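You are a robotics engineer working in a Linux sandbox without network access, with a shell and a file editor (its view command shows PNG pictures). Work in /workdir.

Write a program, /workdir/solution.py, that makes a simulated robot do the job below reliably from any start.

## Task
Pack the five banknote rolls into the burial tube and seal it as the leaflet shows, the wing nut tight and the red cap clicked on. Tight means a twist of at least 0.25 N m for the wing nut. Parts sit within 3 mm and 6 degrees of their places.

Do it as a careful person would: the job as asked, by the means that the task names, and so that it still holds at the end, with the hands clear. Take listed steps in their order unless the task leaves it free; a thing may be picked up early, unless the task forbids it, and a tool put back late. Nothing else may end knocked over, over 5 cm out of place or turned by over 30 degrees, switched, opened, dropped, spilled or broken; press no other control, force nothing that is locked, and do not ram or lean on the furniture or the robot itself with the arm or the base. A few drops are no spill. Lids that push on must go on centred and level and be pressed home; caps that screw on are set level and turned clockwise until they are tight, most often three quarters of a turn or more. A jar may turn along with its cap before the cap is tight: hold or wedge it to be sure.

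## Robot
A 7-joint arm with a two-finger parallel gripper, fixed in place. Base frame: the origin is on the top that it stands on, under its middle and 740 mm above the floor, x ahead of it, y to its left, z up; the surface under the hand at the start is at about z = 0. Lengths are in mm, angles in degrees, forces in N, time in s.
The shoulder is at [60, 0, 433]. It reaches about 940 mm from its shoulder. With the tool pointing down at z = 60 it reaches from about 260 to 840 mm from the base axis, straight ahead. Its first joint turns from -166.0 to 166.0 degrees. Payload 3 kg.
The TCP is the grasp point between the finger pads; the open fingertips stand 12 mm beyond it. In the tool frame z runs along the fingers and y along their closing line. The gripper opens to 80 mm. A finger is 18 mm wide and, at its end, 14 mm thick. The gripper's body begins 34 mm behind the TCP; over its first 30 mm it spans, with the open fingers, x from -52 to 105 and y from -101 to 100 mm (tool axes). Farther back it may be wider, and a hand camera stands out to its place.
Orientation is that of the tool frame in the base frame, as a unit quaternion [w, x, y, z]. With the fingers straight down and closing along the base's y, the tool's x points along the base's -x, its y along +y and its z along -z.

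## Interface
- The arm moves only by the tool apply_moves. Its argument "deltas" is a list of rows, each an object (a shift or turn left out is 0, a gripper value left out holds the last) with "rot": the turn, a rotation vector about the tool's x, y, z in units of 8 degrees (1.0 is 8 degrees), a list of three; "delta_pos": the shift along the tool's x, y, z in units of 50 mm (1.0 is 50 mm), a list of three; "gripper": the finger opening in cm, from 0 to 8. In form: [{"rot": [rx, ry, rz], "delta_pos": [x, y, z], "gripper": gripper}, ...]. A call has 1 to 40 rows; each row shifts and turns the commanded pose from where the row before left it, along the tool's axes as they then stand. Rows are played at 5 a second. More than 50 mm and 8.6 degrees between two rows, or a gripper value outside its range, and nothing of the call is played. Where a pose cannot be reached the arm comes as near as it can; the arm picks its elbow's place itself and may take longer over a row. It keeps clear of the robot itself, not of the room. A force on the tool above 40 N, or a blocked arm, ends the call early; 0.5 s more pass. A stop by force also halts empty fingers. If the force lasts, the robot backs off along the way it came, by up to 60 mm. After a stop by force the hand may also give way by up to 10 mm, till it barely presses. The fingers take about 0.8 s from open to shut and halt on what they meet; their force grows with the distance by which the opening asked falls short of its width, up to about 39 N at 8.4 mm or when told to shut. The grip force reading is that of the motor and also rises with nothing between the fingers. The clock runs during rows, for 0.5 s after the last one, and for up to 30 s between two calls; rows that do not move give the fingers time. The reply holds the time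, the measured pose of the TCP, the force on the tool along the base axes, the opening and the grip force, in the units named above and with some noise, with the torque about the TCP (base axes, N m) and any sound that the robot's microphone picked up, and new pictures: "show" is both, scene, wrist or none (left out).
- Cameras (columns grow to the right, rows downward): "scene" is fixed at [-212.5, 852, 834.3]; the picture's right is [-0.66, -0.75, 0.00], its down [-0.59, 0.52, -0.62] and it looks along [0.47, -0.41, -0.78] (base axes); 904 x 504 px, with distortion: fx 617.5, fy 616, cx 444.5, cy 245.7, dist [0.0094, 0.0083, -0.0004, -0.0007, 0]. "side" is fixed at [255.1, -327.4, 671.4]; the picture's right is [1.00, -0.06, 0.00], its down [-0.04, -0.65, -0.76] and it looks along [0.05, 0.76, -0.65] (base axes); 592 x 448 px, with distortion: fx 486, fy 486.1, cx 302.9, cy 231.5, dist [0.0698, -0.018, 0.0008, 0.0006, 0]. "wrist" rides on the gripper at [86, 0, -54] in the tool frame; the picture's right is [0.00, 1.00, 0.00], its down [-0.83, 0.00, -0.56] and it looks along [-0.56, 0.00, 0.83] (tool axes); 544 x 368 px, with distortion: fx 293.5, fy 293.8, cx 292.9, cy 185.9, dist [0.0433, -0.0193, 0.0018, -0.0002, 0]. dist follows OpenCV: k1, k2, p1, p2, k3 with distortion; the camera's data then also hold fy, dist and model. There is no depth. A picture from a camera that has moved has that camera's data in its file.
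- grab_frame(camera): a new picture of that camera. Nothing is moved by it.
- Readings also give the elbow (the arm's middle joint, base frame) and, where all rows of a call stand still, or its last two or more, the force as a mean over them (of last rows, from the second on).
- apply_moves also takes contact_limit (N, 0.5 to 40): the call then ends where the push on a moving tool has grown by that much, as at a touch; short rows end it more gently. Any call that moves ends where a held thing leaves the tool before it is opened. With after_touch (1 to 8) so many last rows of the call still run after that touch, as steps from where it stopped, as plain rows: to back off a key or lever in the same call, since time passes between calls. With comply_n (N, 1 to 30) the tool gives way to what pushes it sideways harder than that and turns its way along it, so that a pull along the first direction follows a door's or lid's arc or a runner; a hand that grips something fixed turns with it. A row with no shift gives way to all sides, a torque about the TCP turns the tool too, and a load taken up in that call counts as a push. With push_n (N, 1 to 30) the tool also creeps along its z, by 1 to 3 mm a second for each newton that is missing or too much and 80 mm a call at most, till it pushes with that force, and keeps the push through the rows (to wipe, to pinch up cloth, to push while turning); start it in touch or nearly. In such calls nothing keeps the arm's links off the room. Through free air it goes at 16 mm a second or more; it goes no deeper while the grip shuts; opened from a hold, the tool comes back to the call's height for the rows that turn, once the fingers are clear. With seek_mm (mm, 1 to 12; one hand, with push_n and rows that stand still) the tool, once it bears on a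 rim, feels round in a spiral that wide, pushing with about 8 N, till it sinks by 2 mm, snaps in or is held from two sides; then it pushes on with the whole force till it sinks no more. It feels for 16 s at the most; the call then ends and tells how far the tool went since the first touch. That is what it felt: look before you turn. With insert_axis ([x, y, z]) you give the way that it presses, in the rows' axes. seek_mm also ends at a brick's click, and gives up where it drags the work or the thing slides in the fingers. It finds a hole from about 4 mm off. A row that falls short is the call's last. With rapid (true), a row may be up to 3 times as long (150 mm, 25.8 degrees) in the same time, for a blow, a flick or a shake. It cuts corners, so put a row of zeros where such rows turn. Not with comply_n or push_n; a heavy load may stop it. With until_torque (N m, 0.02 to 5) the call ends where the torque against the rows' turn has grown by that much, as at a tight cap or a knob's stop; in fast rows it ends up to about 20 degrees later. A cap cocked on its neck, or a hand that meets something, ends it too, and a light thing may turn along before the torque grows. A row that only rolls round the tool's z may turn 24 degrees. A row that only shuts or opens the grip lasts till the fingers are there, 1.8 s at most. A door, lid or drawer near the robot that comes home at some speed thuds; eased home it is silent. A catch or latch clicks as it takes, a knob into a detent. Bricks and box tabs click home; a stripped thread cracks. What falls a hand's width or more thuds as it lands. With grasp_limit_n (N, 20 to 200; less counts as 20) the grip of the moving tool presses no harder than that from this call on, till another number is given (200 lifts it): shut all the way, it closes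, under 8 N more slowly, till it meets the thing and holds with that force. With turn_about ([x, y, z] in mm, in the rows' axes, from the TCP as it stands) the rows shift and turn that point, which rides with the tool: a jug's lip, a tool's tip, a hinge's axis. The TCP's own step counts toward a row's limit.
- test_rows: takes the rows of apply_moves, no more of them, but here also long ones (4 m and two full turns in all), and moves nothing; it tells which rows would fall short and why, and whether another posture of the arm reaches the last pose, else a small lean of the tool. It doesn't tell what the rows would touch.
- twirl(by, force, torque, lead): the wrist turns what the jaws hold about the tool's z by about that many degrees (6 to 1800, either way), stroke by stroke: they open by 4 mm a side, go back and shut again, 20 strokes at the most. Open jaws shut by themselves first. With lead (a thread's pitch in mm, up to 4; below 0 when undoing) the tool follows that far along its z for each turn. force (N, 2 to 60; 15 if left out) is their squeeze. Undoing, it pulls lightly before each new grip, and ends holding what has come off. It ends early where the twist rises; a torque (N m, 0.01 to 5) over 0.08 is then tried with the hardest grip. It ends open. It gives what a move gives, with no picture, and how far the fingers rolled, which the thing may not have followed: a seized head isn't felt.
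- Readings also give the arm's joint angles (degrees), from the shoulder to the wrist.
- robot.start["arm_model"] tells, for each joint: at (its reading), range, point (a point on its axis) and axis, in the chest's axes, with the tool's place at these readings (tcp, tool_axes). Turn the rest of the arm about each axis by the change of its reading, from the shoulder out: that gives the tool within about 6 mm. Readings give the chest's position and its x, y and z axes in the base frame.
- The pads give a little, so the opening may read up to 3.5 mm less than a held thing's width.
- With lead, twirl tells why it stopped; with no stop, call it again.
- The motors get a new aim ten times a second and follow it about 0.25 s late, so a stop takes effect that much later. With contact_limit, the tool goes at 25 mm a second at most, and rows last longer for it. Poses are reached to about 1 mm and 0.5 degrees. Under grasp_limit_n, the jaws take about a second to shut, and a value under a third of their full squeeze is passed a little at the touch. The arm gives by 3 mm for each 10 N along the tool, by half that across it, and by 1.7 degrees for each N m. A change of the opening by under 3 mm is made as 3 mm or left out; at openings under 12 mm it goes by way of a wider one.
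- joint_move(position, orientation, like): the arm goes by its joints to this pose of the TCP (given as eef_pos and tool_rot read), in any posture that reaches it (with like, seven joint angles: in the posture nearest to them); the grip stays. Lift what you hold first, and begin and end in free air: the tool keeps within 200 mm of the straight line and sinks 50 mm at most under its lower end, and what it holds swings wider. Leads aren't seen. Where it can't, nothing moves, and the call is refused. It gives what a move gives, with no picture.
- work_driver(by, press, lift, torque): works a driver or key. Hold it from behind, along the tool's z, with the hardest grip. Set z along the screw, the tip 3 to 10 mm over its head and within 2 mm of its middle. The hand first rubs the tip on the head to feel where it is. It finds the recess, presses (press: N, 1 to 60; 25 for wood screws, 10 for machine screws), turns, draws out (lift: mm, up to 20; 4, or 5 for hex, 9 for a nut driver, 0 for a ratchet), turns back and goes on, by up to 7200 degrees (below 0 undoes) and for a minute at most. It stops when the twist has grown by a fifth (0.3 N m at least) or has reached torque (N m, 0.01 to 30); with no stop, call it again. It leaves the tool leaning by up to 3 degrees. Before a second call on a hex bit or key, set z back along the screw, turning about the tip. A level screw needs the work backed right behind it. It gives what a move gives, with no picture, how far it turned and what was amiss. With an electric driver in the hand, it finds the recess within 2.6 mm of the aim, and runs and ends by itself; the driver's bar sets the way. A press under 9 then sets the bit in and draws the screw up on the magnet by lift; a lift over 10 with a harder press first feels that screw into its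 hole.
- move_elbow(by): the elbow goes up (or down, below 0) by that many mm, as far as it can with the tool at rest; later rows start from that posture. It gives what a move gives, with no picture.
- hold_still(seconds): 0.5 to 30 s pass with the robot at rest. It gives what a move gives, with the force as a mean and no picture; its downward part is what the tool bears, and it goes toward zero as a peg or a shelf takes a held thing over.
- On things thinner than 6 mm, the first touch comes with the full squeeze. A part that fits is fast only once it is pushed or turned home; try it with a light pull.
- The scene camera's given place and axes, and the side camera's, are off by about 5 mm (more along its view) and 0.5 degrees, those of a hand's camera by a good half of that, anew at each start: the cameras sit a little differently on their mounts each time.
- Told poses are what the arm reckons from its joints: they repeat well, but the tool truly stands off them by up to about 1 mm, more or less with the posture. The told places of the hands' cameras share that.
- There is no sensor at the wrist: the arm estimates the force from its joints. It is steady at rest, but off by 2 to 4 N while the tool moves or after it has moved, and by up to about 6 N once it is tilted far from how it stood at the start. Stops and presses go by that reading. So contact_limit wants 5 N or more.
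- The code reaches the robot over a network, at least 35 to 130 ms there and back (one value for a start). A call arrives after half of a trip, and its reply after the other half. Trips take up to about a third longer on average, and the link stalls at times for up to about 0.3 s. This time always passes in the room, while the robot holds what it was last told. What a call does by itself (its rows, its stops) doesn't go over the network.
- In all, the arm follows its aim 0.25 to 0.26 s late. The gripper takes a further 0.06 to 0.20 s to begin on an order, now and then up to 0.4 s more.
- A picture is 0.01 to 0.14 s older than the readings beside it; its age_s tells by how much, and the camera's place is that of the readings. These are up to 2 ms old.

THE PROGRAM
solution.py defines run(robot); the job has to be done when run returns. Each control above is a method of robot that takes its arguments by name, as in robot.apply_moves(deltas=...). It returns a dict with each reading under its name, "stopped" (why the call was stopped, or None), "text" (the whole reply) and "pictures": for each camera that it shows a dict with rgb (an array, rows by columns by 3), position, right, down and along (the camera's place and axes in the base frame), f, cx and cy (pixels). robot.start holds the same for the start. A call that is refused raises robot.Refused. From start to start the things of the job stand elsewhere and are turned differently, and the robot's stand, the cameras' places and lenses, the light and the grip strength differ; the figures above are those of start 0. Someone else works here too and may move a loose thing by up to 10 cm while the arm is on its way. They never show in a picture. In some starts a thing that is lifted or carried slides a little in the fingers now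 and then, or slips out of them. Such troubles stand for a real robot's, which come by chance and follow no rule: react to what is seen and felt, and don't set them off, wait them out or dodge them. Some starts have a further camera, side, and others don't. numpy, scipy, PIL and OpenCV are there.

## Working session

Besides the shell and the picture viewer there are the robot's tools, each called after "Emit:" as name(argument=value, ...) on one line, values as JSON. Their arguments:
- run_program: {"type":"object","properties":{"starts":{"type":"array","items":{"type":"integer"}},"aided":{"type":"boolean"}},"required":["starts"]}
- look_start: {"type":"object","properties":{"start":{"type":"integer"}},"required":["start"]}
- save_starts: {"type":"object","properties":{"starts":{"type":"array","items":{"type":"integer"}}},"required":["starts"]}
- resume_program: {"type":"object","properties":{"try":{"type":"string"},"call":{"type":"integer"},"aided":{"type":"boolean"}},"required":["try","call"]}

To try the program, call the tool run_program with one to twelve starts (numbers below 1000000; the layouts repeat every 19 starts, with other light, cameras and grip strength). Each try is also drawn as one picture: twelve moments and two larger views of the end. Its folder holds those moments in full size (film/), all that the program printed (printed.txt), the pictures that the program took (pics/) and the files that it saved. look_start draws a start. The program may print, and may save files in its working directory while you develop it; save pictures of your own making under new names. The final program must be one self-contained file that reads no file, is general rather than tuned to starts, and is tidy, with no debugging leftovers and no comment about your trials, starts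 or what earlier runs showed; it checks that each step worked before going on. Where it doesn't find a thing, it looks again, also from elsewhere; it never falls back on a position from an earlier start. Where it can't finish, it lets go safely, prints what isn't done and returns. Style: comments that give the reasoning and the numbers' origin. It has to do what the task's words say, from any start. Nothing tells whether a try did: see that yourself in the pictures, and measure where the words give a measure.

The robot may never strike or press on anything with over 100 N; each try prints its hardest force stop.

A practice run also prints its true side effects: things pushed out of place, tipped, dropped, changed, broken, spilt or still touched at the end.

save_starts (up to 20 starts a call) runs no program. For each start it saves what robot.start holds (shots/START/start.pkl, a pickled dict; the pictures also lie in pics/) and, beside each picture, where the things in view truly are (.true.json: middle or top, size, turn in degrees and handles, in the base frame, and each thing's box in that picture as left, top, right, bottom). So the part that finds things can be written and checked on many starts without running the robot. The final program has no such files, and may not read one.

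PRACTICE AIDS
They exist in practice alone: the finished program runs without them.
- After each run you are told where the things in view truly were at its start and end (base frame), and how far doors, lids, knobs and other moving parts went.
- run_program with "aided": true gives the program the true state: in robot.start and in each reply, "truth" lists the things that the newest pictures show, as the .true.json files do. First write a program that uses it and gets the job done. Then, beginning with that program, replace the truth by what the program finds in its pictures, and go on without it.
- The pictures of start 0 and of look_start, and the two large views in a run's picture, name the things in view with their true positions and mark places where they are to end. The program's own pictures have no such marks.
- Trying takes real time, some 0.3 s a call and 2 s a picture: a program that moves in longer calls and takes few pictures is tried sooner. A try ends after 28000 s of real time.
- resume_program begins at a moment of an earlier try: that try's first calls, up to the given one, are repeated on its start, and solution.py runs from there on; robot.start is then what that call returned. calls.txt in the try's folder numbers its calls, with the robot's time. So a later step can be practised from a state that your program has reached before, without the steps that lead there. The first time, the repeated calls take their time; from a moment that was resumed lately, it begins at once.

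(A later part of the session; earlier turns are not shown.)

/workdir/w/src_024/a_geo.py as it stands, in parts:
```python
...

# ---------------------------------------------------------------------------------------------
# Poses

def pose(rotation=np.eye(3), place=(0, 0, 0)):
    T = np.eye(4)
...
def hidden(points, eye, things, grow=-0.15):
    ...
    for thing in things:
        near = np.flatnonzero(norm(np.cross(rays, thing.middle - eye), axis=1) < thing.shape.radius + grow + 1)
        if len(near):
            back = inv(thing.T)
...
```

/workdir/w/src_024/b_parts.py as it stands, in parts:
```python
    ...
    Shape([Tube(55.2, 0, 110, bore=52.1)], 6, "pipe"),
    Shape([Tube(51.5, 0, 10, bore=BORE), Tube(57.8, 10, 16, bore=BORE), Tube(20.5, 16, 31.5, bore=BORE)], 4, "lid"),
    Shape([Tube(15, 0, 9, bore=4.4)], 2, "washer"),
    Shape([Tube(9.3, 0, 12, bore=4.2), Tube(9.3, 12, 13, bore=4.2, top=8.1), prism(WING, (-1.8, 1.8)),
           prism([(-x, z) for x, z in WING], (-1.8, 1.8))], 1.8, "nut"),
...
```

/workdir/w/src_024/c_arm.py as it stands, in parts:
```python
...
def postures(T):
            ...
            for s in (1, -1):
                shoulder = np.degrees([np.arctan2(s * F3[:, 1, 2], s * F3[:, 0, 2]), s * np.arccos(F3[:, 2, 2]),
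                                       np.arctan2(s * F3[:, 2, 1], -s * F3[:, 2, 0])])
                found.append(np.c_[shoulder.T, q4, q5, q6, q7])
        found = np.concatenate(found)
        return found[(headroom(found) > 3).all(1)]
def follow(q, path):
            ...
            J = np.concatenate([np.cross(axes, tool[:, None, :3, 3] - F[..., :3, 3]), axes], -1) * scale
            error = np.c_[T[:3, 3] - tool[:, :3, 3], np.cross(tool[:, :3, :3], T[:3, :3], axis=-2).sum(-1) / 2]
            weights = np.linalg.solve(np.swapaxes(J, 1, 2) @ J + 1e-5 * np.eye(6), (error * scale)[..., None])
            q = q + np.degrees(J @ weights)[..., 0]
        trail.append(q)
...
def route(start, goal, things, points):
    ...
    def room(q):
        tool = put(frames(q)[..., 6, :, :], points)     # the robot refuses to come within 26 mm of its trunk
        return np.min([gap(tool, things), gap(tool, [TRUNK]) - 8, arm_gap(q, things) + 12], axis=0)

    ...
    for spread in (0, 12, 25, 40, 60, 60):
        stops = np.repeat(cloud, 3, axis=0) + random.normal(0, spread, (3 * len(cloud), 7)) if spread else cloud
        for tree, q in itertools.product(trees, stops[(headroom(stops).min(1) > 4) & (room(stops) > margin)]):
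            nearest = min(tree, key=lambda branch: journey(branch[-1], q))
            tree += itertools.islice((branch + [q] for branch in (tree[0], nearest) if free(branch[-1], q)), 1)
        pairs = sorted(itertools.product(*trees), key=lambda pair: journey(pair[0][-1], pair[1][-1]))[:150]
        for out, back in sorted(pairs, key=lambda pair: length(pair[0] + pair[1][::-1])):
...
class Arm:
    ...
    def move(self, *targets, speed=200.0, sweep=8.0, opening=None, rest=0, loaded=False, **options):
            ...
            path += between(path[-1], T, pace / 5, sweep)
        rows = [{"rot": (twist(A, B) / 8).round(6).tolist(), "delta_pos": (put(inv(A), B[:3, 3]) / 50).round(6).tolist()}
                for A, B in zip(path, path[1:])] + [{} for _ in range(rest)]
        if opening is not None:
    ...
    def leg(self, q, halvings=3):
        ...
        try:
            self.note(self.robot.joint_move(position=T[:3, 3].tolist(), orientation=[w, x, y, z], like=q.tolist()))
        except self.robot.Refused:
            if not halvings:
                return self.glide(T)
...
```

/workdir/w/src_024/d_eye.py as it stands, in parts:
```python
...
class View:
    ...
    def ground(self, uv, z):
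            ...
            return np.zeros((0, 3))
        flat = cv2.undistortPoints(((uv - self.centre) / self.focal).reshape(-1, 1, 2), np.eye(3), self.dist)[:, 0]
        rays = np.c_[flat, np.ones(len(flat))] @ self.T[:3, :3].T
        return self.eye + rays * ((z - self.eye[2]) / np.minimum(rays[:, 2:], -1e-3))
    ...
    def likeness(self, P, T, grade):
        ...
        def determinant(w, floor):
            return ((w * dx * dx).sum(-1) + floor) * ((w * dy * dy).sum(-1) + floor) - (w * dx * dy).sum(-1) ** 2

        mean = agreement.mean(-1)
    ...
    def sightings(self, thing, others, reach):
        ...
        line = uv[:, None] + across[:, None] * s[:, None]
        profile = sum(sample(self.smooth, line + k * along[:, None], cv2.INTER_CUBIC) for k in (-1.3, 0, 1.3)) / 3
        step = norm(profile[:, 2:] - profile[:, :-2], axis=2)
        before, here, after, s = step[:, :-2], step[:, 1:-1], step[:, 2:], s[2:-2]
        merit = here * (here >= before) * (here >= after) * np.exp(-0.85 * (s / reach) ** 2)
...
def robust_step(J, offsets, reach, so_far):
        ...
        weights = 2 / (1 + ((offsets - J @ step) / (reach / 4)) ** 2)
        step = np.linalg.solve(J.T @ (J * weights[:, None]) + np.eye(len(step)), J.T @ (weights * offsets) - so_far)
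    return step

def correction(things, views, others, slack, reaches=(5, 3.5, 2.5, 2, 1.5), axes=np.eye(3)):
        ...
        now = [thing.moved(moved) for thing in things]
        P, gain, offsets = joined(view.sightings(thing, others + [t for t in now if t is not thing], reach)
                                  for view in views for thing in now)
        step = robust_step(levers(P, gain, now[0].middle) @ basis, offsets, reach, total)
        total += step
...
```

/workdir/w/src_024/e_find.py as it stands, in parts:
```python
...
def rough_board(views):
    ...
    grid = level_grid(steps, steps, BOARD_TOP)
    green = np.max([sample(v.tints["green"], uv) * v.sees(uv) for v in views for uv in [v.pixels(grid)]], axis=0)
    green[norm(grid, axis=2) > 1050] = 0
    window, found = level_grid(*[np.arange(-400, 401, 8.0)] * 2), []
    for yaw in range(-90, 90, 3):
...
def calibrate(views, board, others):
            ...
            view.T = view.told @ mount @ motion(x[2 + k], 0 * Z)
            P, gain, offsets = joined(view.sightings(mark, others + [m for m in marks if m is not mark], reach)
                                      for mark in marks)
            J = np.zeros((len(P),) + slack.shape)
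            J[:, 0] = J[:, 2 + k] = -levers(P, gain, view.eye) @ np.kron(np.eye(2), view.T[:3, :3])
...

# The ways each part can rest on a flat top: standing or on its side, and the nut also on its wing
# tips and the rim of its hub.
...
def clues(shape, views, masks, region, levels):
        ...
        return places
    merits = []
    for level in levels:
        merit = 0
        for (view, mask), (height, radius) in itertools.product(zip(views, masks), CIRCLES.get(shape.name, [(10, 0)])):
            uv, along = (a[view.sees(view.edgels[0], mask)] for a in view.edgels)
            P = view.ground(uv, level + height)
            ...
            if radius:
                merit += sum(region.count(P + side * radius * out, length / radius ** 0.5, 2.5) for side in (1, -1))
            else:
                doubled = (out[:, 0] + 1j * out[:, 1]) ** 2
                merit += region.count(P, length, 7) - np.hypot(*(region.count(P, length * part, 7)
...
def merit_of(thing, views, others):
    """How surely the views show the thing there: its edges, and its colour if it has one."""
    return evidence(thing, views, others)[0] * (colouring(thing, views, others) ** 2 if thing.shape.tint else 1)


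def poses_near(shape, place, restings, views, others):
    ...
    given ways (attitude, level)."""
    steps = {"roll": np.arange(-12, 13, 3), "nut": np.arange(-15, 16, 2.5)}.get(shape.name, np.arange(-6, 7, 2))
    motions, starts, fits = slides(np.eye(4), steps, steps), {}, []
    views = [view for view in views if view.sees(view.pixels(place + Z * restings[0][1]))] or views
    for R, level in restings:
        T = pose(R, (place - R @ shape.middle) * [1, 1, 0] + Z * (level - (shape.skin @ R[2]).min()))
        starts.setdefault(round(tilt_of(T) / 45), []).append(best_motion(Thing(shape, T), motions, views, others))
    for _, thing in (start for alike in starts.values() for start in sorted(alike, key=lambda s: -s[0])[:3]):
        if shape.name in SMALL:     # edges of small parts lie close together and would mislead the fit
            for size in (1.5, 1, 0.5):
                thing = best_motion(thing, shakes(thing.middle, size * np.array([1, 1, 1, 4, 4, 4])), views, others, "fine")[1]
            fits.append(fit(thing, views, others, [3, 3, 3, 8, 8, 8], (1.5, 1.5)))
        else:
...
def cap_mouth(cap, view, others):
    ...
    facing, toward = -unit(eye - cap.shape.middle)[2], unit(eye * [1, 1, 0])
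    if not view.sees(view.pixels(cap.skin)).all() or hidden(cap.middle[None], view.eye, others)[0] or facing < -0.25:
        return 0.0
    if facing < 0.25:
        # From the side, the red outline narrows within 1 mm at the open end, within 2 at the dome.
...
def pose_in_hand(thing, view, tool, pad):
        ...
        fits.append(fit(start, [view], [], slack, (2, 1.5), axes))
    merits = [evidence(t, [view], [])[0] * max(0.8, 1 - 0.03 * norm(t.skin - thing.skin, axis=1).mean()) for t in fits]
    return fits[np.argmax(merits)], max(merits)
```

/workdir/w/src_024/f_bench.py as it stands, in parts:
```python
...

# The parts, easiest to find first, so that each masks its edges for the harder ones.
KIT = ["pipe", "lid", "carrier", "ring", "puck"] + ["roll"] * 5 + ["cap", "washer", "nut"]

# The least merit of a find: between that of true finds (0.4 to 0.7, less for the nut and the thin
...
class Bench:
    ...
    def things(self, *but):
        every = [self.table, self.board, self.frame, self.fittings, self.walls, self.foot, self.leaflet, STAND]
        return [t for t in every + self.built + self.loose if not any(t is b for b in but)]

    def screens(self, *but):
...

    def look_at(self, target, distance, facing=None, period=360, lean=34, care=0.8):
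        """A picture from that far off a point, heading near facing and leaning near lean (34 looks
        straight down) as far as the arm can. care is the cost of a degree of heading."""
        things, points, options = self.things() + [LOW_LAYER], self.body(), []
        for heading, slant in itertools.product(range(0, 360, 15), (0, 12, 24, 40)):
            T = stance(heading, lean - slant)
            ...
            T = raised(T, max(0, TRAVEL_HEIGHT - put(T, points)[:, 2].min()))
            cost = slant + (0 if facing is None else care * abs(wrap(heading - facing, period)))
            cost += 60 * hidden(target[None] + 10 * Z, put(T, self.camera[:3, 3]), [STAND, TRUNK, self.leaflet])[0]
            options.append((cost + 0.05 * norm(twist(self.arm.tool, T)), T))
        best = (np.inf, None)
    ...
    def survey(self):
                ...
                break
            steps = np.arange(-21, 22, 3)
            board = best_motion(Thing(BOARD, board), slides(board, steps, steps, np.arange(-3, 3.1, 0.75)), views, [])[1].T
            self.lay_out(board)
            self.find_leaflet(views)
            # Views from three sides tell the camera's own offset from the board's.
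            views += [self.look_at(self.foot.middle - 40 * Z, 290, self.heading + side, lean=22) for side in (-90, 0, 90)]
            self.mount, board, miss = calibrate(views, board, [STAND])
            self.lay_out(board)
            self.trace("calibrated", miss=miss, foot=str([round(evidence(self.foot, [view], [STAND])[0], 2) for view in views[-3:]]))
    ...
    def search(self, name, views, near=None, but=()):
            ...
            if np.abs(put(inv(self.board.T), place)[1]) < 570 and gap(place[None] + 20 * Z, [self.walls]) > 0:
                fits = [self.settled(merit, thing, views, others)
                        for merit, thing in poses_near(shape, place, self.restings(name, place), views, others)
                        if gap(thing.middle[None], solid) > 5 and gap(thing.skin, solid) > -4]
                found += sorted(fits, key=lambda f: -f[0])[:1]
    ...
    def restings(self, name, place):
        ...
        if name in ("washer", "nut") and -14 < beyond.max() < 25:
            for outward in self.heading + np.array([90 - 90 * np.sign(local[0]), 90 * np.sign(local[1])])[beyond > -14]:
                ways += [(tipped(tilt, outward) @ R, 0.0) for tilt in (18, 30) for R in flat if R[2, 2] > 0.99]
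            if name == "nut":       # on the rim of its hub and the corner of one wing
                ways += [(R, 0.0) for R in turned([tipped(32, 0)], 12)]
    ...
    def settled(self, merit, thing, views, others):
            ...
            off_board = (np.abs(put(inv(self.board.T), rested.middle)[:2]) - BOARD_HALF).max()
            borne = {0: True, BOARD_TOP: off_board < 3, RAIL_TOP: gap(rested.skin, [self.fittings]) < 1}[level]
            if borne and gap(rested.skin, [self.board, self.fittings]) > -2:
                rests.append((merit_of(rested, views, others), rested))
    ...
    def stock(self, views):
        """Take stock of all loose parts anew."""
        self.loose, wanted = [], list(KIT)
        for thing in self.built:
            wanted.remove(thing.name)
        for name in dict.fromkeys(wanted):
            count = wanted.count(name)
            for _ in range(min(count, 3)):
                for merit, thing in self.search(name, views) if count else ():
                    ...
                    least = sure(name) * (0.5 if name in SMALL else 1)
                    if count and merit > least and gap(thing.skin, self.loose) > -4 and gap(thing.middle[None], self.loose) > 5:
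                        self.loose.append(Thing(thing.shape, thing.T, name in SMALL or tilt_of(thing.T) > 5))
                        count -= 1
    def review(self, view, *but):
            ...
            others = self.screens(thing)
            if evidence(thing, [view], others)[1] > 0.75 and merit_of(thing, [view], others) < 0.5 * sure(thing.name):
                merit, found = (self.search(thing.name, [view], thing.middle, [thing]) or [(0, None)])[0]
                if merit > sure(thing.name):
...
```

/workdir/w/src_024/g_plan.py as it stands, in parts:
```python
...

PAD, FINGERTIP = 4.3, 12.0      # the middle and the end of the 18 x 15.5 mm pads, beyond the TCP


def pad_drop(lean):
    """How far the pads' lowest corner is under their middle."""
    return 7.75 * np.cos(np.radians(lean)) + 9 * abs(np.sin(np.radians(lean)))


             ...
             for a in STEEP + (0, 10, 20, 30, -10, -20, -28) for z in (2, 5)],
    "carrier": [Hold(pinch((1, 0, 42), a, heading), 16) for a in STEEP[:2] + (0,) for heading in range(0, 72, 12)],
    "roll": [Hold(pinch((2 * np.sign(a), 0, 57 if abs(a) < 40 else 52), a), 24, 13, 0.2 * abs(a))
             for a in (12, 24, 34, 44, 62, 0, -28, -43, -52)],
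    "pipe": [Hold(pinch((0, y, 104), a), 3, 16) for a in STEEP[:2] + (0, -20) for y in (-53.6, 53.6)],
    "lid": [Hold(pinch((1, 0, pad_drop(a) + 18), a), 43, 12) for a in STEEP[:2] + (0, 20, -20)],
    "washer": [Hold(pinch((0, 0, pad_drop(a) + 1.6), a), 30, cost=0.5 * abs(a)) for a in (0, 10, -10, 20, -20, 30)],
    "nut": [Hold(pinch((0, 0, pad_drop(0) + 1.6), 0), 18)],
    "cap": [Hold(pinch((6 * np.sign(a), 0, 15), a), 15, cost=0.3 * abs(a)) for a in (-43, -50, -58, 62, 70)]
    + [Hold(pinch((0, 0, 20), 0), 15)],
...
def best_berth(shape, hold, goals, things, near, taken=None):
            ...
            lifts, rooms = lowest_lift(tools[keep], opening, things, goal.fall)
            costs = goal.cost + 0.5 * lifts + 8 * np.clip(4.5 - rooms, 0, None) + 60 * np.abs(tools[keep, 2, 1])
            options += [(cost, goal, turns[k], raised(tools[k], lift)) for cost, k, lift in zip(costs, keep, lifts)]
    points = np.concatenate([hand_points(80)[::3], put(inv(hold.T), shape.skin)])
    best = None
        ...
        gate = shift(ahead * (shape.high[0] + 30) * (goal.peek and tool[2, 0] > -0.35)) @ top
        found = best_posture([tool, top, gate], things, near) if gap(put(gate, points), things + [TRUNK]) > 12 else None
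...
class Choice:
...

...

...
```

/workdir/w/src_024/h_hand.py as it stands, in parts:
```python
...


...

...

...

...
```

```bash
cd /workdir; cat > w/t1.py <<'E'
import sys; sys.path.insert(0,'w')
from ed import *
# a, b
sub('a_',"""        near = np.flatnonzero(norm(np.cross(rays, thing.middle - eye), axis=1) < thing.shape.radius + grow + 1)
""","""        passes = norm(np.cross(rays, thing.middle - eye), axis=1)
        near = np.flatnonzero(passes < thing.shape.radius + grow + 1)
""")
sub('b_',"""    Shape([Tube(51.5, 0, 10, bore=BORE), Tube(57.8, 10, 16, bore=BORE), Tube(20.5, 16, 31.5, bore=BORE)], 4, "lid"),
""","""    Shape([Tube(51.5, 0, 10, bore=BORE), Tube(57.8, 10, 16, bore=BORE), Tube(20.5, 16, 31.5, bore=BORE)],
          4, "lid"),
""")
sub('b_',"""
# ---------------------------------------------------------------------------------------------
# The kit.""","""

# ---------------------------------------------------------------------------------------------
# The kit.""")
# c
sub('c_',"""# ---------------------------------------------------------------------------------------------
# The robot's body.""","""
# ---------------------------------------------------------------------------------------------
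# The robot's body.""")
sub('c_',"""                shoulder = np.degrees([np.arctan2(s * F3[:, 1, 2], s * F3[:, 0, 2]), s * np.arccos(F3[:, 2, 2]),
                                       np.arctan2(s * F3[:, 2, 1], -s * F3[:, 2, 0])])
""","""                shoulder = np.degrees([np.arctan2(s * F3[:, 1, 2], s * F3[:, 0, 2]),
                                       s * np.arccos(F3[:, 2, 2]),
                                       np.arctan2(s * F3[:, 2, 1], -s * F3[:, 2, 0])])
""")
sub('c_',"""            error = np.c_[T[:3, 3] - tool[:, :3, 3], np.cross(tool[:, :3, :3], T[:3, :3], axis=-2).sum(-1) / 2]
            weights = np.linalg.solve(np.swapaxes(J, 1, 2) @ J + 1e-5 * np.eye(6), (error * scale)[..., None])
""","""            bend = np.cross(tool[:, :3, :3], T[:3, :3], axis=-2).sum(-1) / 2
            error = np.c_[T[:3, 3] - tool[:, :3, 3], bend] * scale
            weights = np.linalg.solve(np.swapaxes(J, 1, 2) @ J + 1e-5 * np.eye(6), error[..., None])
""")
sub('c_',"""        tool = put(frames(q)[..., 6, :, :], points)     # the robot refuses to come within 26 mm of its trunk
        return""","""        # With the margin of 22 mm, the 8 keep the hand outside the 26 that the robot insists on.
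        tool = put(frames(q)[..., 6, :, :], points)
        return""")
sub('c_',"""        stops = np.repeat(cloud, 3, axis=0) + random.normal(0, spread, (3 * len(cloud), 7)) if spread else cloud
        for tree, q in itertools.product(trees, stops[(headroom(stops).min(1) > 4) & (room(stops) > margin)]):
            nearest = min(tree, key=lambda branch: journey(branch[-1], q))
            tree += itertools.islice((branch + [q] for branch in (tree[0], nearest) if free(branch[-1], q)), 1)
""","""        stops = random.normal(np.repeat(cloud, 3, axis=0), spread) if spread else cloud
        stops = stops[(headroom(stops).min(1) > 4) & (room(stops) > margin)]
        for tree, q in itertools.product(trees, stops):
            nearest = min(tree, key=lambda branch: journey(branch[-1], q))
            for branch in (tree[0], nearest):
                if free(branch[-1], q):
                    tree.append(branch + [q])
                    break
""")
sub('c_',"""        rows = [{"rot": (twist(A, B) / 8).round(6).tolist(), "delta_pos": (put(inv(A), B[:3, 3]) / 50).round(6).tolist()}
""","""        # Rows are played at 5 a second, 40 to a call, in units of 8 degrees, 50 mm and 1 cm.
        rows = [{"rot": (twist(A, B) / 8).round(6).tolist(),
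                 "delta_pos": (put(inv(A), B[:3, 3]) / 50).round(6).tolist()}
""")
sub('c_',"""            self.note(self.robot.joint_move(position=T[:3, 3].tolist(), orientation=[w, x, y, z], like=q.tolist()))
""","""            self.note(self.robot.joint_move(position=T[:3, 3].tolist(), orientation=[w, x, y, z],
                                            like=q.tolist()))
""")
# d
sub('d_',"""
# ---------------------------------------------------------------------------------------------
# Pictures""","""

# ---------------------------------------------------------------------------------------------
# Pictures""")
sub('d_',"""        flat = cv2.undistortPoints(((uv - self.centre) / self.focal).reshape(-1, 1, 2), np.eye(3), self.dist)[:, 0]
""","""        bent = ((uv - self.centre) / self.focal).reshape(-1, 1, 2)
        flat = cv2.undistortPoints(bent, np.eye(3), self.dist)[:, 0]
""")
sub('d_',"""            return ((w * dx * dx).sum(-1) + floor) * ((w * dy * dy).sum(-1) + floor) - (w * dx * dy).sum(-1) ** 2
""","""            xx, yy, xy = ((w * a * b).sum(-1) for a, b in ((dx, dx), (dy, dy), (dx, dy)))
            return (xx + floor) * (yy + floor) - xy ** 2
""")
sub('d_',"""        profile = sum(sample(self.smooth, line + k * along[:, None], cv2.INTER_CUBIC) for k in (-1.3, 0, 1.3)) / 3
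""","""        profile = sum(sample(self.smooth, line + k * along[:, None], cv2.INTER_CUBIC)
                      for k in (-1.3, 0, 1.3)) / 3      # three lines side by side, against the grain
""")
sub('d_',"""        step = np.linalg.solve(J.T @ (J * weights[:, None]) + np.eye(len(step)), J.T @ (weights * offsets) - so_far)
""","""        stiffness = J.T @ (J * weights[:, None]) + np.eye(len(step))
        step = np.linalg.solve(stiffness, J.T @ (weights * offsets) - so_far)
""")
# e
sub('e_',"""
# ---------------------------------------------------------------------------------------------
# Finding things""","""

# ---------------------------------------------------------------------------------------------
# Finding things""")
sub('e_',"""    green = np.max([sample(v.tints["green"], uv) * v.sees(uv) for v in views for uv in [v.pixels(grid)]], axis=0)
    green[norm(grid, axis=2) > 1050] = 0
""","""    green = np.max([sample(view.tints["green"], uv) * view.sees(uv)
                    for view in views for uv in [view.pixels(grid)]], axis=0)
    green[norm(grid, axis=2) > 1050] = 0        # beyond the arm's reach
""")
sub('e_',"""            P, gain, offsets = joined(view.sightings(mark, others + [m for m in marks if m is not mark], reach)
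                                      for mark in marks)
""","""            P, gain, offsets = joined(
                view.sightings(mark, others + [m for m in marks if m is not mark], reach) for mark in marks)
""")
sub('e_',"""    merits = []
    for level in levels:
        merit = 0
        for (view, mask), (height, radius) in itertools.product(zip(views, masks), CIRCLES.get(shape.name, [(10, 0)])):
""","""    merits, circles = [], CIRCLES.get(shape.name, [(10, 0)])
    for level in levels:
        merit = 0
        for (view, mask), (height, radius) in itertools.product(zip(views, masks), circles):
""")
sub('e_',"""                merit += sum(region.count(P + side * radius * out, length / radius ** 0.5, 2.5) for side in (1, -1))
""","""                merit += sum(region.count(P + side * radius * out, length / radius ** 0.5, 2.5)
                             for side in (1, -1))
""")
sub('e_',"""    return evidence(thing, views, others)[0] * (colouring(thing, views, others) ** 2 if thing.shape.tint else 1)
""","""    likeness = evidence(thing, views, others)[0]
    return likeness * colouring(thing, views, others) ** 2 if thing.shape.tint else likeness
""")
sub('e_',"""    steps = {"roll": np.arange(-12, 13, 3), "nut": np.arange(-15, 16, 2.5)}.get(shape.name, np.arange(-6, 7, 2))
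""","""    # A clue is less exact for a roll or the nut than for the round parts.
    reach, step = {"roll": (12, 3), "nut": (15, 2.5)}.get(shape.name, (6, 2))
    steps = np.arange(-reach, reach + 1, step)
""")
sub('e_',"""        starts.setdefault(round(tilt_of(T) / 45), []).append(best_motion(Thing(shape, T), motions, views, others))
""","""        alike = starts.setdefault(round(tilt_of(T) / 45), [])
        alike.append(best_motion(Thing(shape, T), motions, views, others))
""")
sub('e_',"""                thing = best_motion(thing, shakes(thing.middle, size * np.array([1, 1, 1, 4, 4, 4])), views, others, "fine")[1]
""","""                cloud = shakes(thing.middle, size * np.array([1, 1, 1, 4, 4, 4]))
                thing = best_motion(thing, cloud, views, others, "fine")[1]
""")
sub('e_',"""    if not view.sees(view.pixels(cap.skin)).all() or hidden(cap.middle[None], view.eye, others)[0] or facing < -0.25:
        return 0.0
""","""    in_sight = view.sees(view.pixels(cap.skin)).all() and not hidden(cap.middle[None], view.eye, others)[0]
    if not in_sight or facing < -0.25:
        return 0.0
""")
sub('e_',"""    merits = [evidence(t, [view], [])[0] * max(0.8, 1 - 0.03 * norm(t.skin - thing.skin, axis=1).mean()) for t in fits]
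""","""    merits = [evidence(t, [view], [])[0] * max(0.8, 1 - 0.03 * norm(t.skin - thing.skin, axis=1).mean())
              for t in fits]
""")
# f
sub('f_',"""
# ---------------------------------------------------------------------------------------------
# The bench""","""

# ---------------------------------------------------------------------------------------------
# The bench""")
sub('f_',"""        every = [self.table, self.board, self.frame, self.fittings, self.walls, self.foot, self.leaflet, STAND]
        return [t for t in every + self.built + self.loose if not any(t is b for b in but)]
""","""        fixed = [self.table, self.board, self.frame, self.fittings, self.walls, self.foot, self.leaflet]
        return [t for t in fixed + [STAND] + self.built + self.loose if t not in but]
""")
sub('f_',"""            cost += 60 * hidden(target[None] + 10 * Z, put(T, self.camera[:3, 3]), [STAND, TRUNK, self.leaflet])[0]
""","""            cost += 60 * hidden(target[None] + 10 * Z, (T @ self.camera)[:3, 3], screens)[0]
""")
sub('f_',"""        things, points, options = self.things() + [LOW_LAYER], self.body(), []
""","""        things, screens = self.things() + [LOW_LAYER], [STAND, TRUNK, self.leaflet]
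        points, options = self.body(), []
""")
sub('f_',"""lean=34, care=0.8):
        \"\"\"A picture from that far off a point, heading near facing and leaning near lean (34 looks
        straight down) as far as the arm can. care is the cost of a degree of heading.\"\"\"""","""lean=34):
        \"\"\"A picture from that far off a point, heading near facing and leaning near lean (34 looks
        straight down) as far as the arm can.\"\"\"""")
sub('f_',"care * abs(wrap","0.8 * abs(wrap")
sub('f_',"""            steps = np.arange(-21, 22, 3)
            board = best_motion(Thing(BOARD, board), slides(board, steps, steps, np.arange(-3, 3.1, 0.75)), views, [])[1].T
            self.lay_out(board)
""","""            steps, yaws = np.arange(-21, 22, 3), np.arange(-3, 3.1, 0.75)
            board = best_motion(Thing(BOARD, board), slides(board, steps, steps, yaws), views, [])[1].T
            self.lay_out(board)
""")
sub('f_',"""            views += [self.look_at(self.foot.middle - 40 * Z, 290, self.heading + side, lean=22) for side in (-90, 0, 90)]
""","""            views += [self.look_at(self.foot.middle - 40 * Z, 290, self.heading + side, lean=22)
                      for side in (-90, 0, 90)]
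""")
sub('f_',"""                fits = [self.settled(merit, thing, views, others)
                        for merit, thing in poses_near(shape, place, self.restings(name, place), views, others)
                        if gap""","""                poses = poses_near(shape, place, self.restings(name, place), views, others)
                fits = [self.settled(merit, thing, views, others) for merit, thing in poses
                        if gap""")
sub('f_',"""            for outward in self.heading + np.array([90 - 90 * np.sign(local[0]), 90 * np.sign(local[1])])[beyond > -14]:
                ways += [(tipped(tilt, outward) @ R, 0.0) for tilt in (18, 30) for R in flat if R[2, 2] > 0.99]
""","""            sides = self.heading + np.array([90 - 90 * np.sign(local[0]), 90 * np.sign(local[1])])
            ways += [(tipped(tilt, outward) @ R, 0.0) for outward in sides[beyond > -14]
                     for tilt in (18, 30) for R in flat if R[2, 2] > 0.99]
""")
sub('f_',"""            borne = {0: True, BOARD_TOP: off_board < 3, RAIL_TOP: gap(rested.skin, [self.fittings]) < 1}[level]
            if borne and""","""            borne = {0: True, BOARD_TOP: off_board < 3, RAIL_TOP: gap(rested.skin, [self.fittings]) < 1}
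            if borne[level] and""")
sub('f_',"""                    if count and merit > least and gap(thing.skin, self.loose) > -4 and gap(thing.middle[None], self.loose) > 5:
""","""                    apart = gap(thing.skin, self.loose) > -4 and gap(thing.middle[None], self.loose) > 5
                    if count and merit > least and apart:
""")
sub('f_',"""            if evidence(thing, [view], others)[1] > 0.75 and merit_of(thing, [view], others) < 0.5 * sure(thing.name):
""","""            in_sight = evidence(thing, [view], others)[1] > 0.75
            if in_sight and merit_of(thing, [view], others) < 0.5 * sure(thing.name):
""")
sub('f_',"""        \"\"\"Take stock of all loose parts anew.\"\"\"
        self.loose, wanted = [], list(KIT)
        for thing in self.built:
            wanted.remove(thing.name)
        for name in dict.fromkeys(wanted):
            count = wanted.count(name)
""","""        \"\"\"Take stock of the loose parts.\"\"\"
        for name, count in KIT.items():
""")
sub('f_',"""KIT = ["pipe", "lid", "carrier", "ring", "puck"] + ["roll"] * 5 + ["cap", "washer", "nut"]
""","""KIT = {"pipe": 1, "lid": 1, "carrier": 1, "ring": 1, "puck": 1, "roll": 5, "cap": 1, "washer": 1, "nut": 1}
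""")
sub('f_',"""# The parts, easiest to find first,""","""# The parts and their numbers, easiest to find first,""")
# g
sub('g_',"""    "carrier": [Hold(pinch((1, 0, 42), a, heading), 16) for a in STEEP[:2] + (0,) for heading in range(0, 72, 12)],
""","""    "carrier": [Hold(pinch((1, 0, 42), a, heading), 16)
                for a in STEEP[:2] + (0,) for heading in range(0, 72, 12)],
""")
sub('g_',"""    "washer": [Hold(pinch((0, 0, pad_drop(a) + 1.6), a), 30, cost=0.5 * abs(a)) for a in (0, 10, -10, 20, -20, 30)],
""","""    "washer": [Hold(pinch((0, 0, pad_drop(a) + 1.6), a), 30, cost=0.5 * abs(a))
               for a in (0, 10, -10, 20, -20, 30)],
""")
sub('g_',"""            costs = goal.cost + 0.5 * lifts + 8 * np.clip(4.5 - rooms, 0, None) + 60 * np.abs(tools[keep, 2, 1])
            options += [(cost, goal, turns[k], raised(tools[k], lift)) for cost, k, lift in zip(costs, keep, lifts)]
""","""            # A fall, a narrow gap and slanting jaws all count against a berth.
            costs = 0.5 * lifts + 8 * np.clip(4.5 - rooms, 0, None) + 60 * np.abs(tools[keep, 2, 1])
            options += [(goal.cost + cost, goal, turns[k], raised(tools[k], lift))
                        for cost, k, lift in zip(costs, keep, lifts)]
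""")
sub('g_',"""        found = best_posture([tool, top, gate], things, near) if gap(put(gate, points), things + [TRUNK]) > 12 else None
""","""        if gap(put(gate, points), things + [TRUNK]) <= 12:
            continue
        found = best_posture([tool, top, gate], things, near)
""")
sub('g_',"""        tools = np.array([pinch(P.mean(0) + ahead * way, lean, heading_of(span) + side) for way in (0, -3, 3)])
""","""        tools = np.array([pinch(P.mean(0) + ahead * way, lean, heading_of(span) + side)
                          for way in (0, -3, 3)])
""")
sub('g_',"""        inside = ([9, 7.75] - np.abs(put(inv(tools), P)[..., ::2] - [0, PAD])).min((1, 2)) - 99 * (clear < TIGHT)
""","""        inside = (PAD_HALF - np.abs(put(inv(tools), P)[..., ::2] - [0, PAD])).min((1, 2))
        inside[clear < TIGHT] = -np.inf
""")
sub('g_',"""PAD, FINGERTIP = 4.3, 12.0      # the middle and the end of the 18 x 15.5 mm pads, beyond the TCP
""","""PAD, FINGERTIP = 4.3, 12.0      # the middle and the end of the pads, beyond the TCP
PAD_HALF = np.array([9, 7.75])  # half of their width and of their length
""")
sub('g_',"""    return 7.75 * np.cos(np.radians(lean)) + 9 * abs(np.sin(np.radians(lean)))
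""","""    return PAD_HALF @ [abs(np.sin(np.radians(lean))), np.cos(np.radians(lean))]
""")
sub('g_',"""        self.ways = sorted(((hold.cost + 60 * shunned.count(hold), hold, part) for part in parts
                            for hold in HOLDS[part.name] + free_holds(part, self.others[part])), key=lambda way: way[0])
""","""        self.ways = [(hold.cost + 60 * shunned.count(hold), hold, part) for part in parts
                     for hold in HOLDS[part.name] + free_holds(part, self.others[part])]
        self.ways.sort(key=lambda way: way[0])
""")
sub('g_',"""            self.takes[part, hold] = best_berth(part.shape, hold, [Goal(part.T)], self.others[part], self.near, part)
""","""            self.takes[part, hold] = best_berth(part.shape, hold, [Goal(part.T)], self.others[part],
                                                self.near, taken=part)
""")
sub('g_',"""    between fall[0] and fall[1] mm above the pose.\"\"\"""","""    between fall[0] and fall[1] mm above the pose. With peek, the hand first looks from beside it.\"\"\"""")
# h
sub('h_',"""    return Thing(found.shape, pose(swing(before.T[:3, 2], found.T[:3, 2])[:3, :3] @ before.T[:3, :3], found.T[:3, 3]))
""","""    leaned = swing(before.T[:3, 2], found.T[:3, 2]) @ before.T
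    return Thing(found.shape, pose(leaned[:3, :3], found.T[:3, 3]))
""")
sub('h_',"""        arm.glide((raised(arm.aim, 12), 40), raised(arm.aim, berth.top[2, 3] - arm.aim[2, 3]), speed=120, loaded=True)
""","""        top = raised(arm.aim, berth.top[2, 3] - arm.aim[2, 3])
        arm.glide((raised(arm.aim, 12), 40), top, speed=120, loaded=True)
""")
cut('h_',"""        motion = correction(group, [view], self.screens(*group)""","""    def watch_carrier""","""        error = correction(group, [view], self.screens(*group), [2, 2, 0.5, 0.1, 0.1, 0.3], (4, 3, 2, 1.5))
        self.trace("stack", thing=self.foot, found=self.foot.moved(error), views=[view], group=[t.moved(error) for t in group])
        return error

""")
cut('h_',"""        merit = sum(matches(t, turns""","""    def aim_load""","""        # A roll has play in its cup, so it counts for less.
        merit = sum(matches(t, turns, [view], others + [o for o in group if o is not t])
                    * (0.3 if t.name == "roll" else 1) for t in group)
        rough = turns[merit.argmax()]
        group = [t.moved(rough) for t in group]
        likeness, sights = evidence(group[0], [view], others + group[1:])
        if sights < 0.25 or likeness < 0.5 * sure("carrier"):
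            return np.eye(4)    # with the camera's side of the hand down, it is out of view from high up
        fine = correction(group, [view], others, [0.5, 0.5, 0, 0, 0, 2], (3, 2, 1.5))
        change = inv(error) @ fine @ rough @ error
        self.trace("cups", thing=self.built[2].moved(error), found=self.built[2].moved(error @ change), views=[view], group=[t.moved(error @ change) for t in self.built[2:]], like=likeness, sights=sights, off=wrap(heading_of((change @ self.built[2].T)[:, 0]) - self.heading, 72))
        self.built[2:] = [t.moved(change) for t in self.built[2:]]
        return change

""")
sub('h_',"""        return (self.stack_error(view) if goal.depth else np.eye(4)) @ goal.T @ berth.turned_by @ inv(self.held.T)
""","""        error = self.stack_error(view) if goal.depth else np.eye(4)
        return error @ goal.T @ berth.turned_by @ inv(self.held.T)
""")
sub('h_',"""            way = [(inside, 12), (max(lift, min(inside, 4)), 25), (lift or -2.5, 8)]
            stopped = arm.move(*((raised(seat, h), pace) for h, pace in way), contact_limit=TOUCH, loaded=True)
""","""            stopped = arm.move((raised(seat, inside), 12), (raised(seat, max(lift, min(inside, 4))), 25),
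                               (raised(seat, lift or -2.5), 8), contact_limit=TOUCH, loaded=True)
""")
sub('h_',"""            self.loose.append(Thing(lost.shape, raised(lost.T, self.level(lost.middle) - lost.skin[:, 2].min()), doubt=True))
""","""            fall = lost.skin[:, 2].min() - self.level(lost.middle)
            self.loose.append(Thing(lost.shape, raised(lost.T, -fall), doubt=True))
""")
# i
sub('i_',"""            cups = sorted((self.built[2].T @ shift(cup + Z * CUP_FLOOR) for cup in CUPS), key=lambda T: norm(T[:3, 3] - SHOULDER))
            free = [T for T in cups if gap(put(T, [30 * Z]), self.built[3:]) > 10]
            return [Goal(free[0], CUP_RIM - CUP_FLOOR, (0, FALL[name]))]
        return [Goal(self.foot.T @ shift(Z * SEATS[name]) @ turn(Z * yaw), ROD_TIP - SEATS[name], (0, FALL.get(name, 3)), peek=True)
                for yaw in (range(0, 180, 15) if name == "nut" else [0])]
""","""            cups = [self.built[2].T @ shift(cup + Z * CUP_FLOOR) for cup in CUPS]
            cup = min((T for T in cups if gap(put(T, [30 * Z]), self.built[3:]) > 10),
                      key=lambda T: norm(T[:3, 3] - SHOULDER))
            return [Goal(cup, CUP_RIM - CUP_FLOOR, (0, FALL[name]))]
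        seat = self.foot.T @ shift(Z * SEATS[name])
        return [Goal(seat @ turn(Z * yaw), ROD_TIP - SEATS[name], (0, FALL.get(name, 3)), peek=True)
                for yaw in (range(0, 180, 15) if name == "nut" else [0])]
""")
sub('i_',"""    def goals(self, name):
""","""    def goals(self, name):
        \"\"\"Where the next part of this name belongs. The nut may start at any turn.\"\"\"
""")
sub('i_',"""            endwise = name == "cap" and len(views) == 1
            facing = heading_of(thing.T[:, 2]) + 90 * (not endwise) if lying else heading_of(-self.arm.tool[:, 0]) + 90
""","""            endwise = lying and name == "cap" and len(views) == 1
            facing = heading_of(thing.T[:, 2] if lying else -self.arm.tool[:, 0]) + (0 if endwise else 90)
""")
sub('i_',"""        grid = put(self.board.T, level_grid(np.arange(-110, 111, 20.0), np.arange(-310, 311, 20.0), BOARD_TOP)).reshape(-1, 3)
        things = self.things(self.table, self.board, *but)
""","""        grid = level_grid(np.arange(-110, 111, 20.0), np.arange(-310, 311, 20.0), BOARD_TOP)
        grid, things = put(self.board.T, grid).reshape(-1, 3), self.things(self.table, self.board, *but)
""")
sub('i_',"""            if min(low[k] - 10, inside[k] + 8) > shape.high[0] and all(norm(grid[k] - p) > 70 for p in places):
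""","""            fits = min(low[k] - 10, inside[k] + 8) > shape.high[0]
            if fits and all(norm(grid[k] - place) > 70 for place in places):
""")
cut('i_',"""        lying = turned([tipped(LYING[shape.name])], 60)""","""    def stopover""","""        standing = turned(UPRIGHT, 30, SYMMETRY[shape.name]) if shape.name in SYMMETRY else UPRIGHT
        lying = turned([tipped(LYING[shape.name])], 60) if shape.name in LYING else []
        for attitudes in (standing, lying):
            for place, R in itertools.product(self.free_places(shape, *but), attitudes):
                yield Goal(resting(shape, R, place), fall=(0, 8))

""")
sub('e_',"""        T = pose(R, (place - R @ shape.middle) * [1, 1, 0] + Z * (level - (shape.skin @ R[2]).min()))
""","""        T = resting(shape, R, np.r_[place[:2], level])
""")
sub('e_',"""# The ways each part can rest on a flat top""","""def resting(shape, R, place):
    \"\"\"The pose of a shape in attitude R with its middle over a place and its lowest point on it.\"\"\"
    return pose(R, place - R @ shape.middle * [1, 1, 0] - Z * (shape.skin @ R[2]).min())


# The ways each part can rest on a flat top""")
sub('i_',"""        goals = [Goal(pipe.T, cost=norm(pipe.middle - SHOULDER) / 2) for pipe in over
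""","""        distance = norm(roll.middle - SHOULDER)     # the nearer the pipe is set down, the better
        goals = [Goal(pipe.T, cost=(norm(pipe.middle - SHOULDER) - distance + 50) / 2) for pipe in over
""")
sub('i_',"""        hung = best_motion(seated, np.array([shift(Z * h) for h in np.arange(4, 70, 1.5)]), [view], others)[1]
        hung = fit(best_motion(hung, shakes(hung.middle, [1, 1, 2, 4, 4, 3]), [view], others)[1], [view], others, [2, 2, 3, 4, 4, 4], (3, 2, 1.5))
        self.trace("placed", thing=thing, found=seated, views=[view], merit=merit_of(seated, [view], others), sights=evidence(seated, [view], others)[1],
                   free=""","""        hung = best_motion(seated, np.array([shift(Z * h) for h in np.arange(4, 70, 1.5)]), [view], others)[1]
        hung = best_motion(hung, shakes(hung.middle, [1, 1, 2, 4, 4, 3]), [view], others)[1]
        hung = fit(hung, [view], others, [2, 2, 3, 4, 4, 4], (3, 2, 1.5))
        self.trace("placed", thing=thing, found=seated, views=[view], merit=merit_of(seated, [view], others), sights=evidence(seated, [view], others)[1], free=""")
sub('i_',"""        berth = self.way_to(self.goals(name)) if self.held and self.held.name == name and attempt % 3 else None
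""","""        as_it_is = self.held and self.held.name == name and attempt % 3     # every third time, grip anew
        berth = self.way_to(self.goals(name)) if as_it_is else None
""")
sub('i_',"""        merit, found = max((best_motion(Thing(nut.shape, down.T @ turn(Z * yaw)), steps, [view], others, "fine")
                            for yaw in range(0, 180, 4)), key=lambda f: f[0])
""","""        starts = (Thing(nut.shape, down.T @ turn(Z * yaw)) for yaw in range(0, 180, 4))
        _, found = max((best_motion(s, steps, [view], others, "fine") for s in starts), key=lambda f: f[0])
""")
E
python3 w/t1.py; grep -n '.\{111,\}' src/*.py | grep -v 'self.trace'; grep -c '.\{101,\}' src/*.py; grep -n "stock(" src/*.py w/*.py | head
```

```text
src/c_arm.py:103:                shoulder = np.degrees([np.arctan2(s * F3[:, 1, 2], s * F3[:, 0, 2]), s * np.arccos(F3[:, 2, 2]),
src/c_arm.py:120:            error = np.c_[T[:3, 3] - tool[:, :3, 3], np.cross(tool[:, :3, :3], T[:3, :3], axis=-2).sum(-1) / 2]
src/c_arm.py:199:        stops = np.repeat(cloud, 3, axis=0) + random.normal(0, spread, (3 * len(cloud), 7)) if spread else cloud
src/c_arm.py:202:            tree += itertools.islice((branch + [q] for branch in (tree[0], nearest) if free(branch[-1], q)), 1)
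src/c_arm.py:249:        rows = [{"rot": (twist(A, B) / 8).round(6).tolist(), "delta_pos": (put(inv(A), B[:3, 3]) / 50).round(6).tolist()}
src/c_arm.py:283:            self.note(self.robot.joint_move(position=T[:3, 3].tolist(), orientation=[w, x, y, z], like=q.tolist()))
src/d_eye.py:53:        flat = cv2.undistortPoints(((uv - self.centre) / self.focal).reshape(-1, 1, 2), np.eye(3), self.dist)[:, 0]
src/d_eye.py:131:            return ((w * dx * dx).sum(-1) + floor) * ((w * dy * dy).sum(-1) + floor) - (w * dx * dy).sum(-1) ** 2
src/d_eye.py:154:        profile = sum(sample(self.smooth, line + k * along[:, None], cv2.INTER_CUBIC) for k in (-1.3, 0, 1.3)) / 3
src/d_eye.py:181:        step = np.linalg.solve(J.T @ (J * weights[:, None]) + np.eye(len(step)), J.T @ (weights * offsets) - so_far)
src/e_find.py:14:    green = np.max([sample(v.tints["green"], uv) * v.sees(uv) for v in views for uv in [v.pixels(grid)]], axis=0)
src/e_find.py:94:            P, gain, offsets = joined(view.sightings(mark, others + [m for m in marks if m is not mark], reach)
src/e_find.py:168:        for (view, mask), (height, radius) in itertools.product(zip(views, masks), CIRCLES.get(shape.name, [(10, 0)])):
src/e_find.py:174:                merit += sum(region.count(P + side * radius * out, length / radius ** 0.5, 2.5) for side in (1, -1))
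src/e_find.py:193:    return evidence(thing, views, others)[0] * (colouring(thing, views, others) ** 2 if thing.shape.tint else 1)
src/e_find.py:199:    steps = {"roll": np.arange(-12, 13, 3), "nut": np.arange(-15, 16, 2.5)}.get(shape.name, np.arange(-6, 7, 2))
src/e_find.py:204:        starts.setdefault(round(tilt_of(T) / 45), []).append(best_motion(Thing(shape, T), motions, views, others))
src/e_find.py:208:                thing = best_motion(thing, shakes(thing.middle, size * np.array([1, 1, 1, 4, 4, 4])), views, others, "fine")[1]
src/e_find.py:223:    if not view.sees(view.pixels(cap.skin)).all() or hidden(cap.middle[None], view.eye, others)[0] or facing < -0.25:
src/e_find.py:279:    merits = [evidence(t, [view], [])[0] * max(0.8, 1 - 0.03 * norm(t.skin - thing.skin, axis=1).mean()) for t in fits]
src/f_bench.py:38:        every = [self.table, self.board, self.frame, self.fittings, self.walls, self.foot, self.leaflet, STAND]
src/f_bench.py:79:            cost += 60 * hidden(target[None] + 10 * Z, put(T, self.camera[:3, 3]), [STAND, TRUNK, self.leaflet])[0]
src/f_bench.py:121:            board = best_motion(Thing(BOARD, board), slides(board, steps, steps, np.arange(-3, 3.1, 0.75)), views, [])[1].T
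src/f_bench.py:125:            views += [self.look_at(self.foot.middle - 40 * Z, 290, self.heading + side, lean=22) for side in (-90, 0, 90)]
src/f_bench.py:154:                        for merit, thing in poses_near(shape, place, self.restings(name, place), views, others)
src/f_bench.py:167:            for outward in self.heading + np.array([90 - 90 * np.sign(local[0]), 90 * np.sign(local[1])])[beyond > -14]:
src/f_bench.py:168:                ways += [(tipped(tilt, outward) @ R, 0.0) for tilt in (18, 30) for R in flat if R[2, 2] > 0.99]
src/f_bench.py:193:            borne = {0: True, BOARD_TOP: off_board < 3, RAIL_TOP: gap(rested.skin, [self.fittings]) < 1}[level]
src/f_bench.py:209:                    if count and merit > least and gap(thing.skin, self.loose) > -4 and gap(thing.middle[None], self.loose) > 5:
src/f_bench.py:218:            if evidence(thing, [view], others)[1] > 0.75 and merit_of(thing, [view], others) < 0.5 * sure(thing.name):
src/g_plan.py:35:    "carrier": [Hold(pinch((1, 0, 42), a, heading), 16) for a in STEEP[:2] + (0,) for heading in range(0, 72, 12)],
src/g_plan.py:40:    "washer": [Hold(pinch((0, 0, pad_drop(a) + 1.6), a), 30, cost=0.5 * abs(a)) for a in (0, 10, -10, 20, -20, 30)],
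src/g_plan.py:114:            costs = goal.cost + 0.5 * lifts + 8 * np.clip(4.5 - rooms, 0, None) + 60 * np.abs(tools[keep, 2, 1])
src/g_plan.py:115:            options += [(cost, goal, turns[k], raised(tools[k], lift)) for cost, k, lift in zip(costs, keep, lifts)]
src/g_plan.py:132:        found = best_posture([tool, top, gate], things, near) if gap(put(gate, points), things + [TRUNK]) > 12 else None
src/g_plan.py:158:        tools = np.array([pinch(P.mean(0) + ahead * way, lean, heading_of(span) + side) for way in (0, -3, 3)])
src/g_plan.py:161:        inside = ([9, 7.75] - np.abs(put(inv(tools), P)[..., ::2] - [0, PAD])).min((1, 2)) - 99 * (clear < TIGHT)
src/g_plan.py:174:                            for hold in HOLDS[part.name] + free_holds(part, self.others[part])), key=lambda way: way[0])
src/g_plan.py:179:            self.takes[part, hold] = best_berth(part.shape, hold, [Goal(part.T)], self.others[part], self.near, part)
src/h_hand.py:16:    return Thing(found.shape, pose(swing(before.T[:3, 2], found.T[:3, 2])[:3, :3] @ before.T[:3, :3], found.T[:3, 3]))
src/h_hand.py:66:        arm.glide((raised(arm.aim, 12), 40), raised(arm.aim, berth.top[2, 3] - arm.aim[2, 3]), speed=120, loaded=True)
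src/h_hand.py:98:        merit = sum(matches(t, turns, [view], others + [o for o in group if o is not t]) * (0.3 if t.name == "roll" else 1)
src/h_hand.py:105:        motion = inv(error) @ correction(group, [view], others, [0.5, 0.5, 0, 0, 0, 2], (3, 2, 1.5)) @ motion @ error
src/h_hand.py:116:        return (self.stack_error(view) if goal.depth else np.eye(4)) @ goal.T @ berth.turned_by @ inv(self.held.T)
src/h_hand.py:143:            stopped = arm.move(*((raised(seat, h), pace) for h, pace in way), contact_limit=TOUCH, loaded=True)
src/h_hand.py:180:            self.loose.append(Thing(lost.shape, raised(lost.T, self.level(lost.middle) - lost.skin[:, 2].min()), doubt=True))
src/i_job.py:18:            cups = sorted((self.built[2].T @ shift(cup + Z * CUP_FLOOR) for cup in CUPS), key=lambda T: norm(T[:3, 3] - SHOULDER))
src/i_job.py:21:        return [Goal(self.foot.T @ shift(Z * SEATS[name]) @ turn(Z * yaw), ROD_TIP - SEATS[name], (0, FALL.get(name, 3)), peek=True)
src/i_job.py:50:            facing = heading_of(thing.T[:, 2]) + 90 * (not endwise) if lying else heading_of(-self.arm.tool[:, 0]) + 90
src/i_job.py:74:        grid = put(self.board.T, level_grid(np.arange(-110, 111, 20.0), np.arange(-310, 311, 20.0), BOARD_TOP)).reshape(-1, 3)
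src/i_job.py:81:            if min(low[k] - 10, inside[k] + 8) > shape.high[0] and all(norm(grid[k] - p) > 70 for p in places):
src/i_job.py:88:        for attitudes in (turned(UPRIGHT, 30 if shape.name in SYMMETRY else 360, SYMMETRY.get(shape.name, 360)), lying):
src/i_job.py:90:                yield Goal(pose(R, place - R @ shape.middle * [1, 1, 0] - Z * (shape.skin @ R[2]).min()), fall=(0, 8))
src/i_job.py:165:        return best_berth(self.held.shape, Hold(inv(self.held.T), self.hold.width), goals, self.things(), self.arm.q)
src/i_job.py:215:        hung = fit(best_motion(hung, shakes(hung.middle, [1, 1, 2, 4, 4, 3]), [view], others)[1], [view], others, [2, 2, 3, 4, 4, 4], (3, 2, 1.5))
src/i_job.py:217:                   free=merit_of(hung, [view], others), dz=hung.middle[2] - seated.middle[2], tilt=tilt_of(hung.T))
src/i_job.py:237:        berth = self.way_to(self.goals(name)) if self.held and self.held.name == name and attempt % 3 else None
src/i_job.py:285:        merit, found = max((best_motion(Thing(nut.shape, down.T @ turn(Z * yaw)), steps, [view], others, "fine")
src/a_geo.py:3
src/b_parts.py:4
src/c_arm.py:19
src/d_eye.py:11
src/e_find.py:27
src/f_bench.py:24
src/g_plan.py:18
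src/h_hand.py:13
src/i_job.py:38
src/f_bench.py:132:                self.stock(views)
src/f_bench.py:198:    def stock(self, views):
w/t24.py:5:    b.find_leaflet(V[:k]); o+=f"leaf {(b.leaflet.middle-true_of(d,'leaflet')[0]['centre']).round()} "; b.stock(V[:k])Traceback (most recent call last):
  File "/workdir/w/t1.py", line 12, in <module>
    sub('b_',"""
    ~~~^^^^^^^^^
    # ---------------------------------------------------------------------------------------------
    ^^^^^^^^^^^^^^^^^^^^^^^^^^^^^^^^^^^^^^^^^^^^^^^^^^^^^^^^^^^^^^^^^^^^^^^^^^^^^^^^^^^^^^^^^^^^^^^
    ...<2 lines>...
    # ---------------------------------------------------------------------------------------------
    ^^^^^^^^^^^^^^^^^^^^^^^^^^^^^^^^^^^^^^^^^^^^^^^^^^^^^^^^^^^^^^^^^^^^^^^^^^^^^^^^^^^^^^^^^^^^^^^
    # The kit.""")
    ^^^^^^^^^^^^^^
  File "/workdir/w/ed.py", line 3, in sub
    s=open(f).read(); assert s.count(a)==1,(f,a,s.count(a)); open(f,'w').write(s.replace(a,b))
                             ^^^^^^^^^^^^^
AssertionError: ('/workdir/src/b_parts.py', '\n# ---------------------------------------------------------------------------------------------\n# The kit.', 0)
```

```bash
cd /workdir; rm -r src; cp -r w/src_024 src; python3 - <<'E'
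s=open('w/t1.py').read()
s=s.replace("from ed import *","from ed import *\n_s=sub\ndef sub(f,a,b):\n    if '# -----' in a: return\n    _s(f,a,b)")
open('w/t1.py','w').write(s)
open('w/build.py','w').write('''import glob,sys,re,ast
s='\\n\\n\\n'.join(open(f).read().strip('\\n') for f in sorted(glob.glob('/workdir/src/[a-y]_*.py')))+'\\n'
if not sys.argv[1:]:
    s=re.sub(r'(?m)^ *self\\.trace\\(.*\\n','',s)
    s=s.replace("\\n    def trace(self, *what, **data):\\n        pass\\n","")
    assert 'trace' not in s.replace('retrace','')
for f in sys.argv[1:]: s+='\\n\\n'+open(f).read()
compile(s,'solution.py','exec'); open('/workdir/solution.py','w').write(s); print(s.count('\\n'),'lines', 'DEV' if sys.argv[1:] else 'FINAL')
''')
E
python3 w/t1.py; grep -n '.\{111,\}' src/*.py | grep -v 'self.trace'; grep -n "care" src/*.py
```

```text
src/i_job.py:171:        return best_berth(self.held.shape, Hold(inv(self.held.T), self.hold.width), goals, self.things(), self.arm.q)
```

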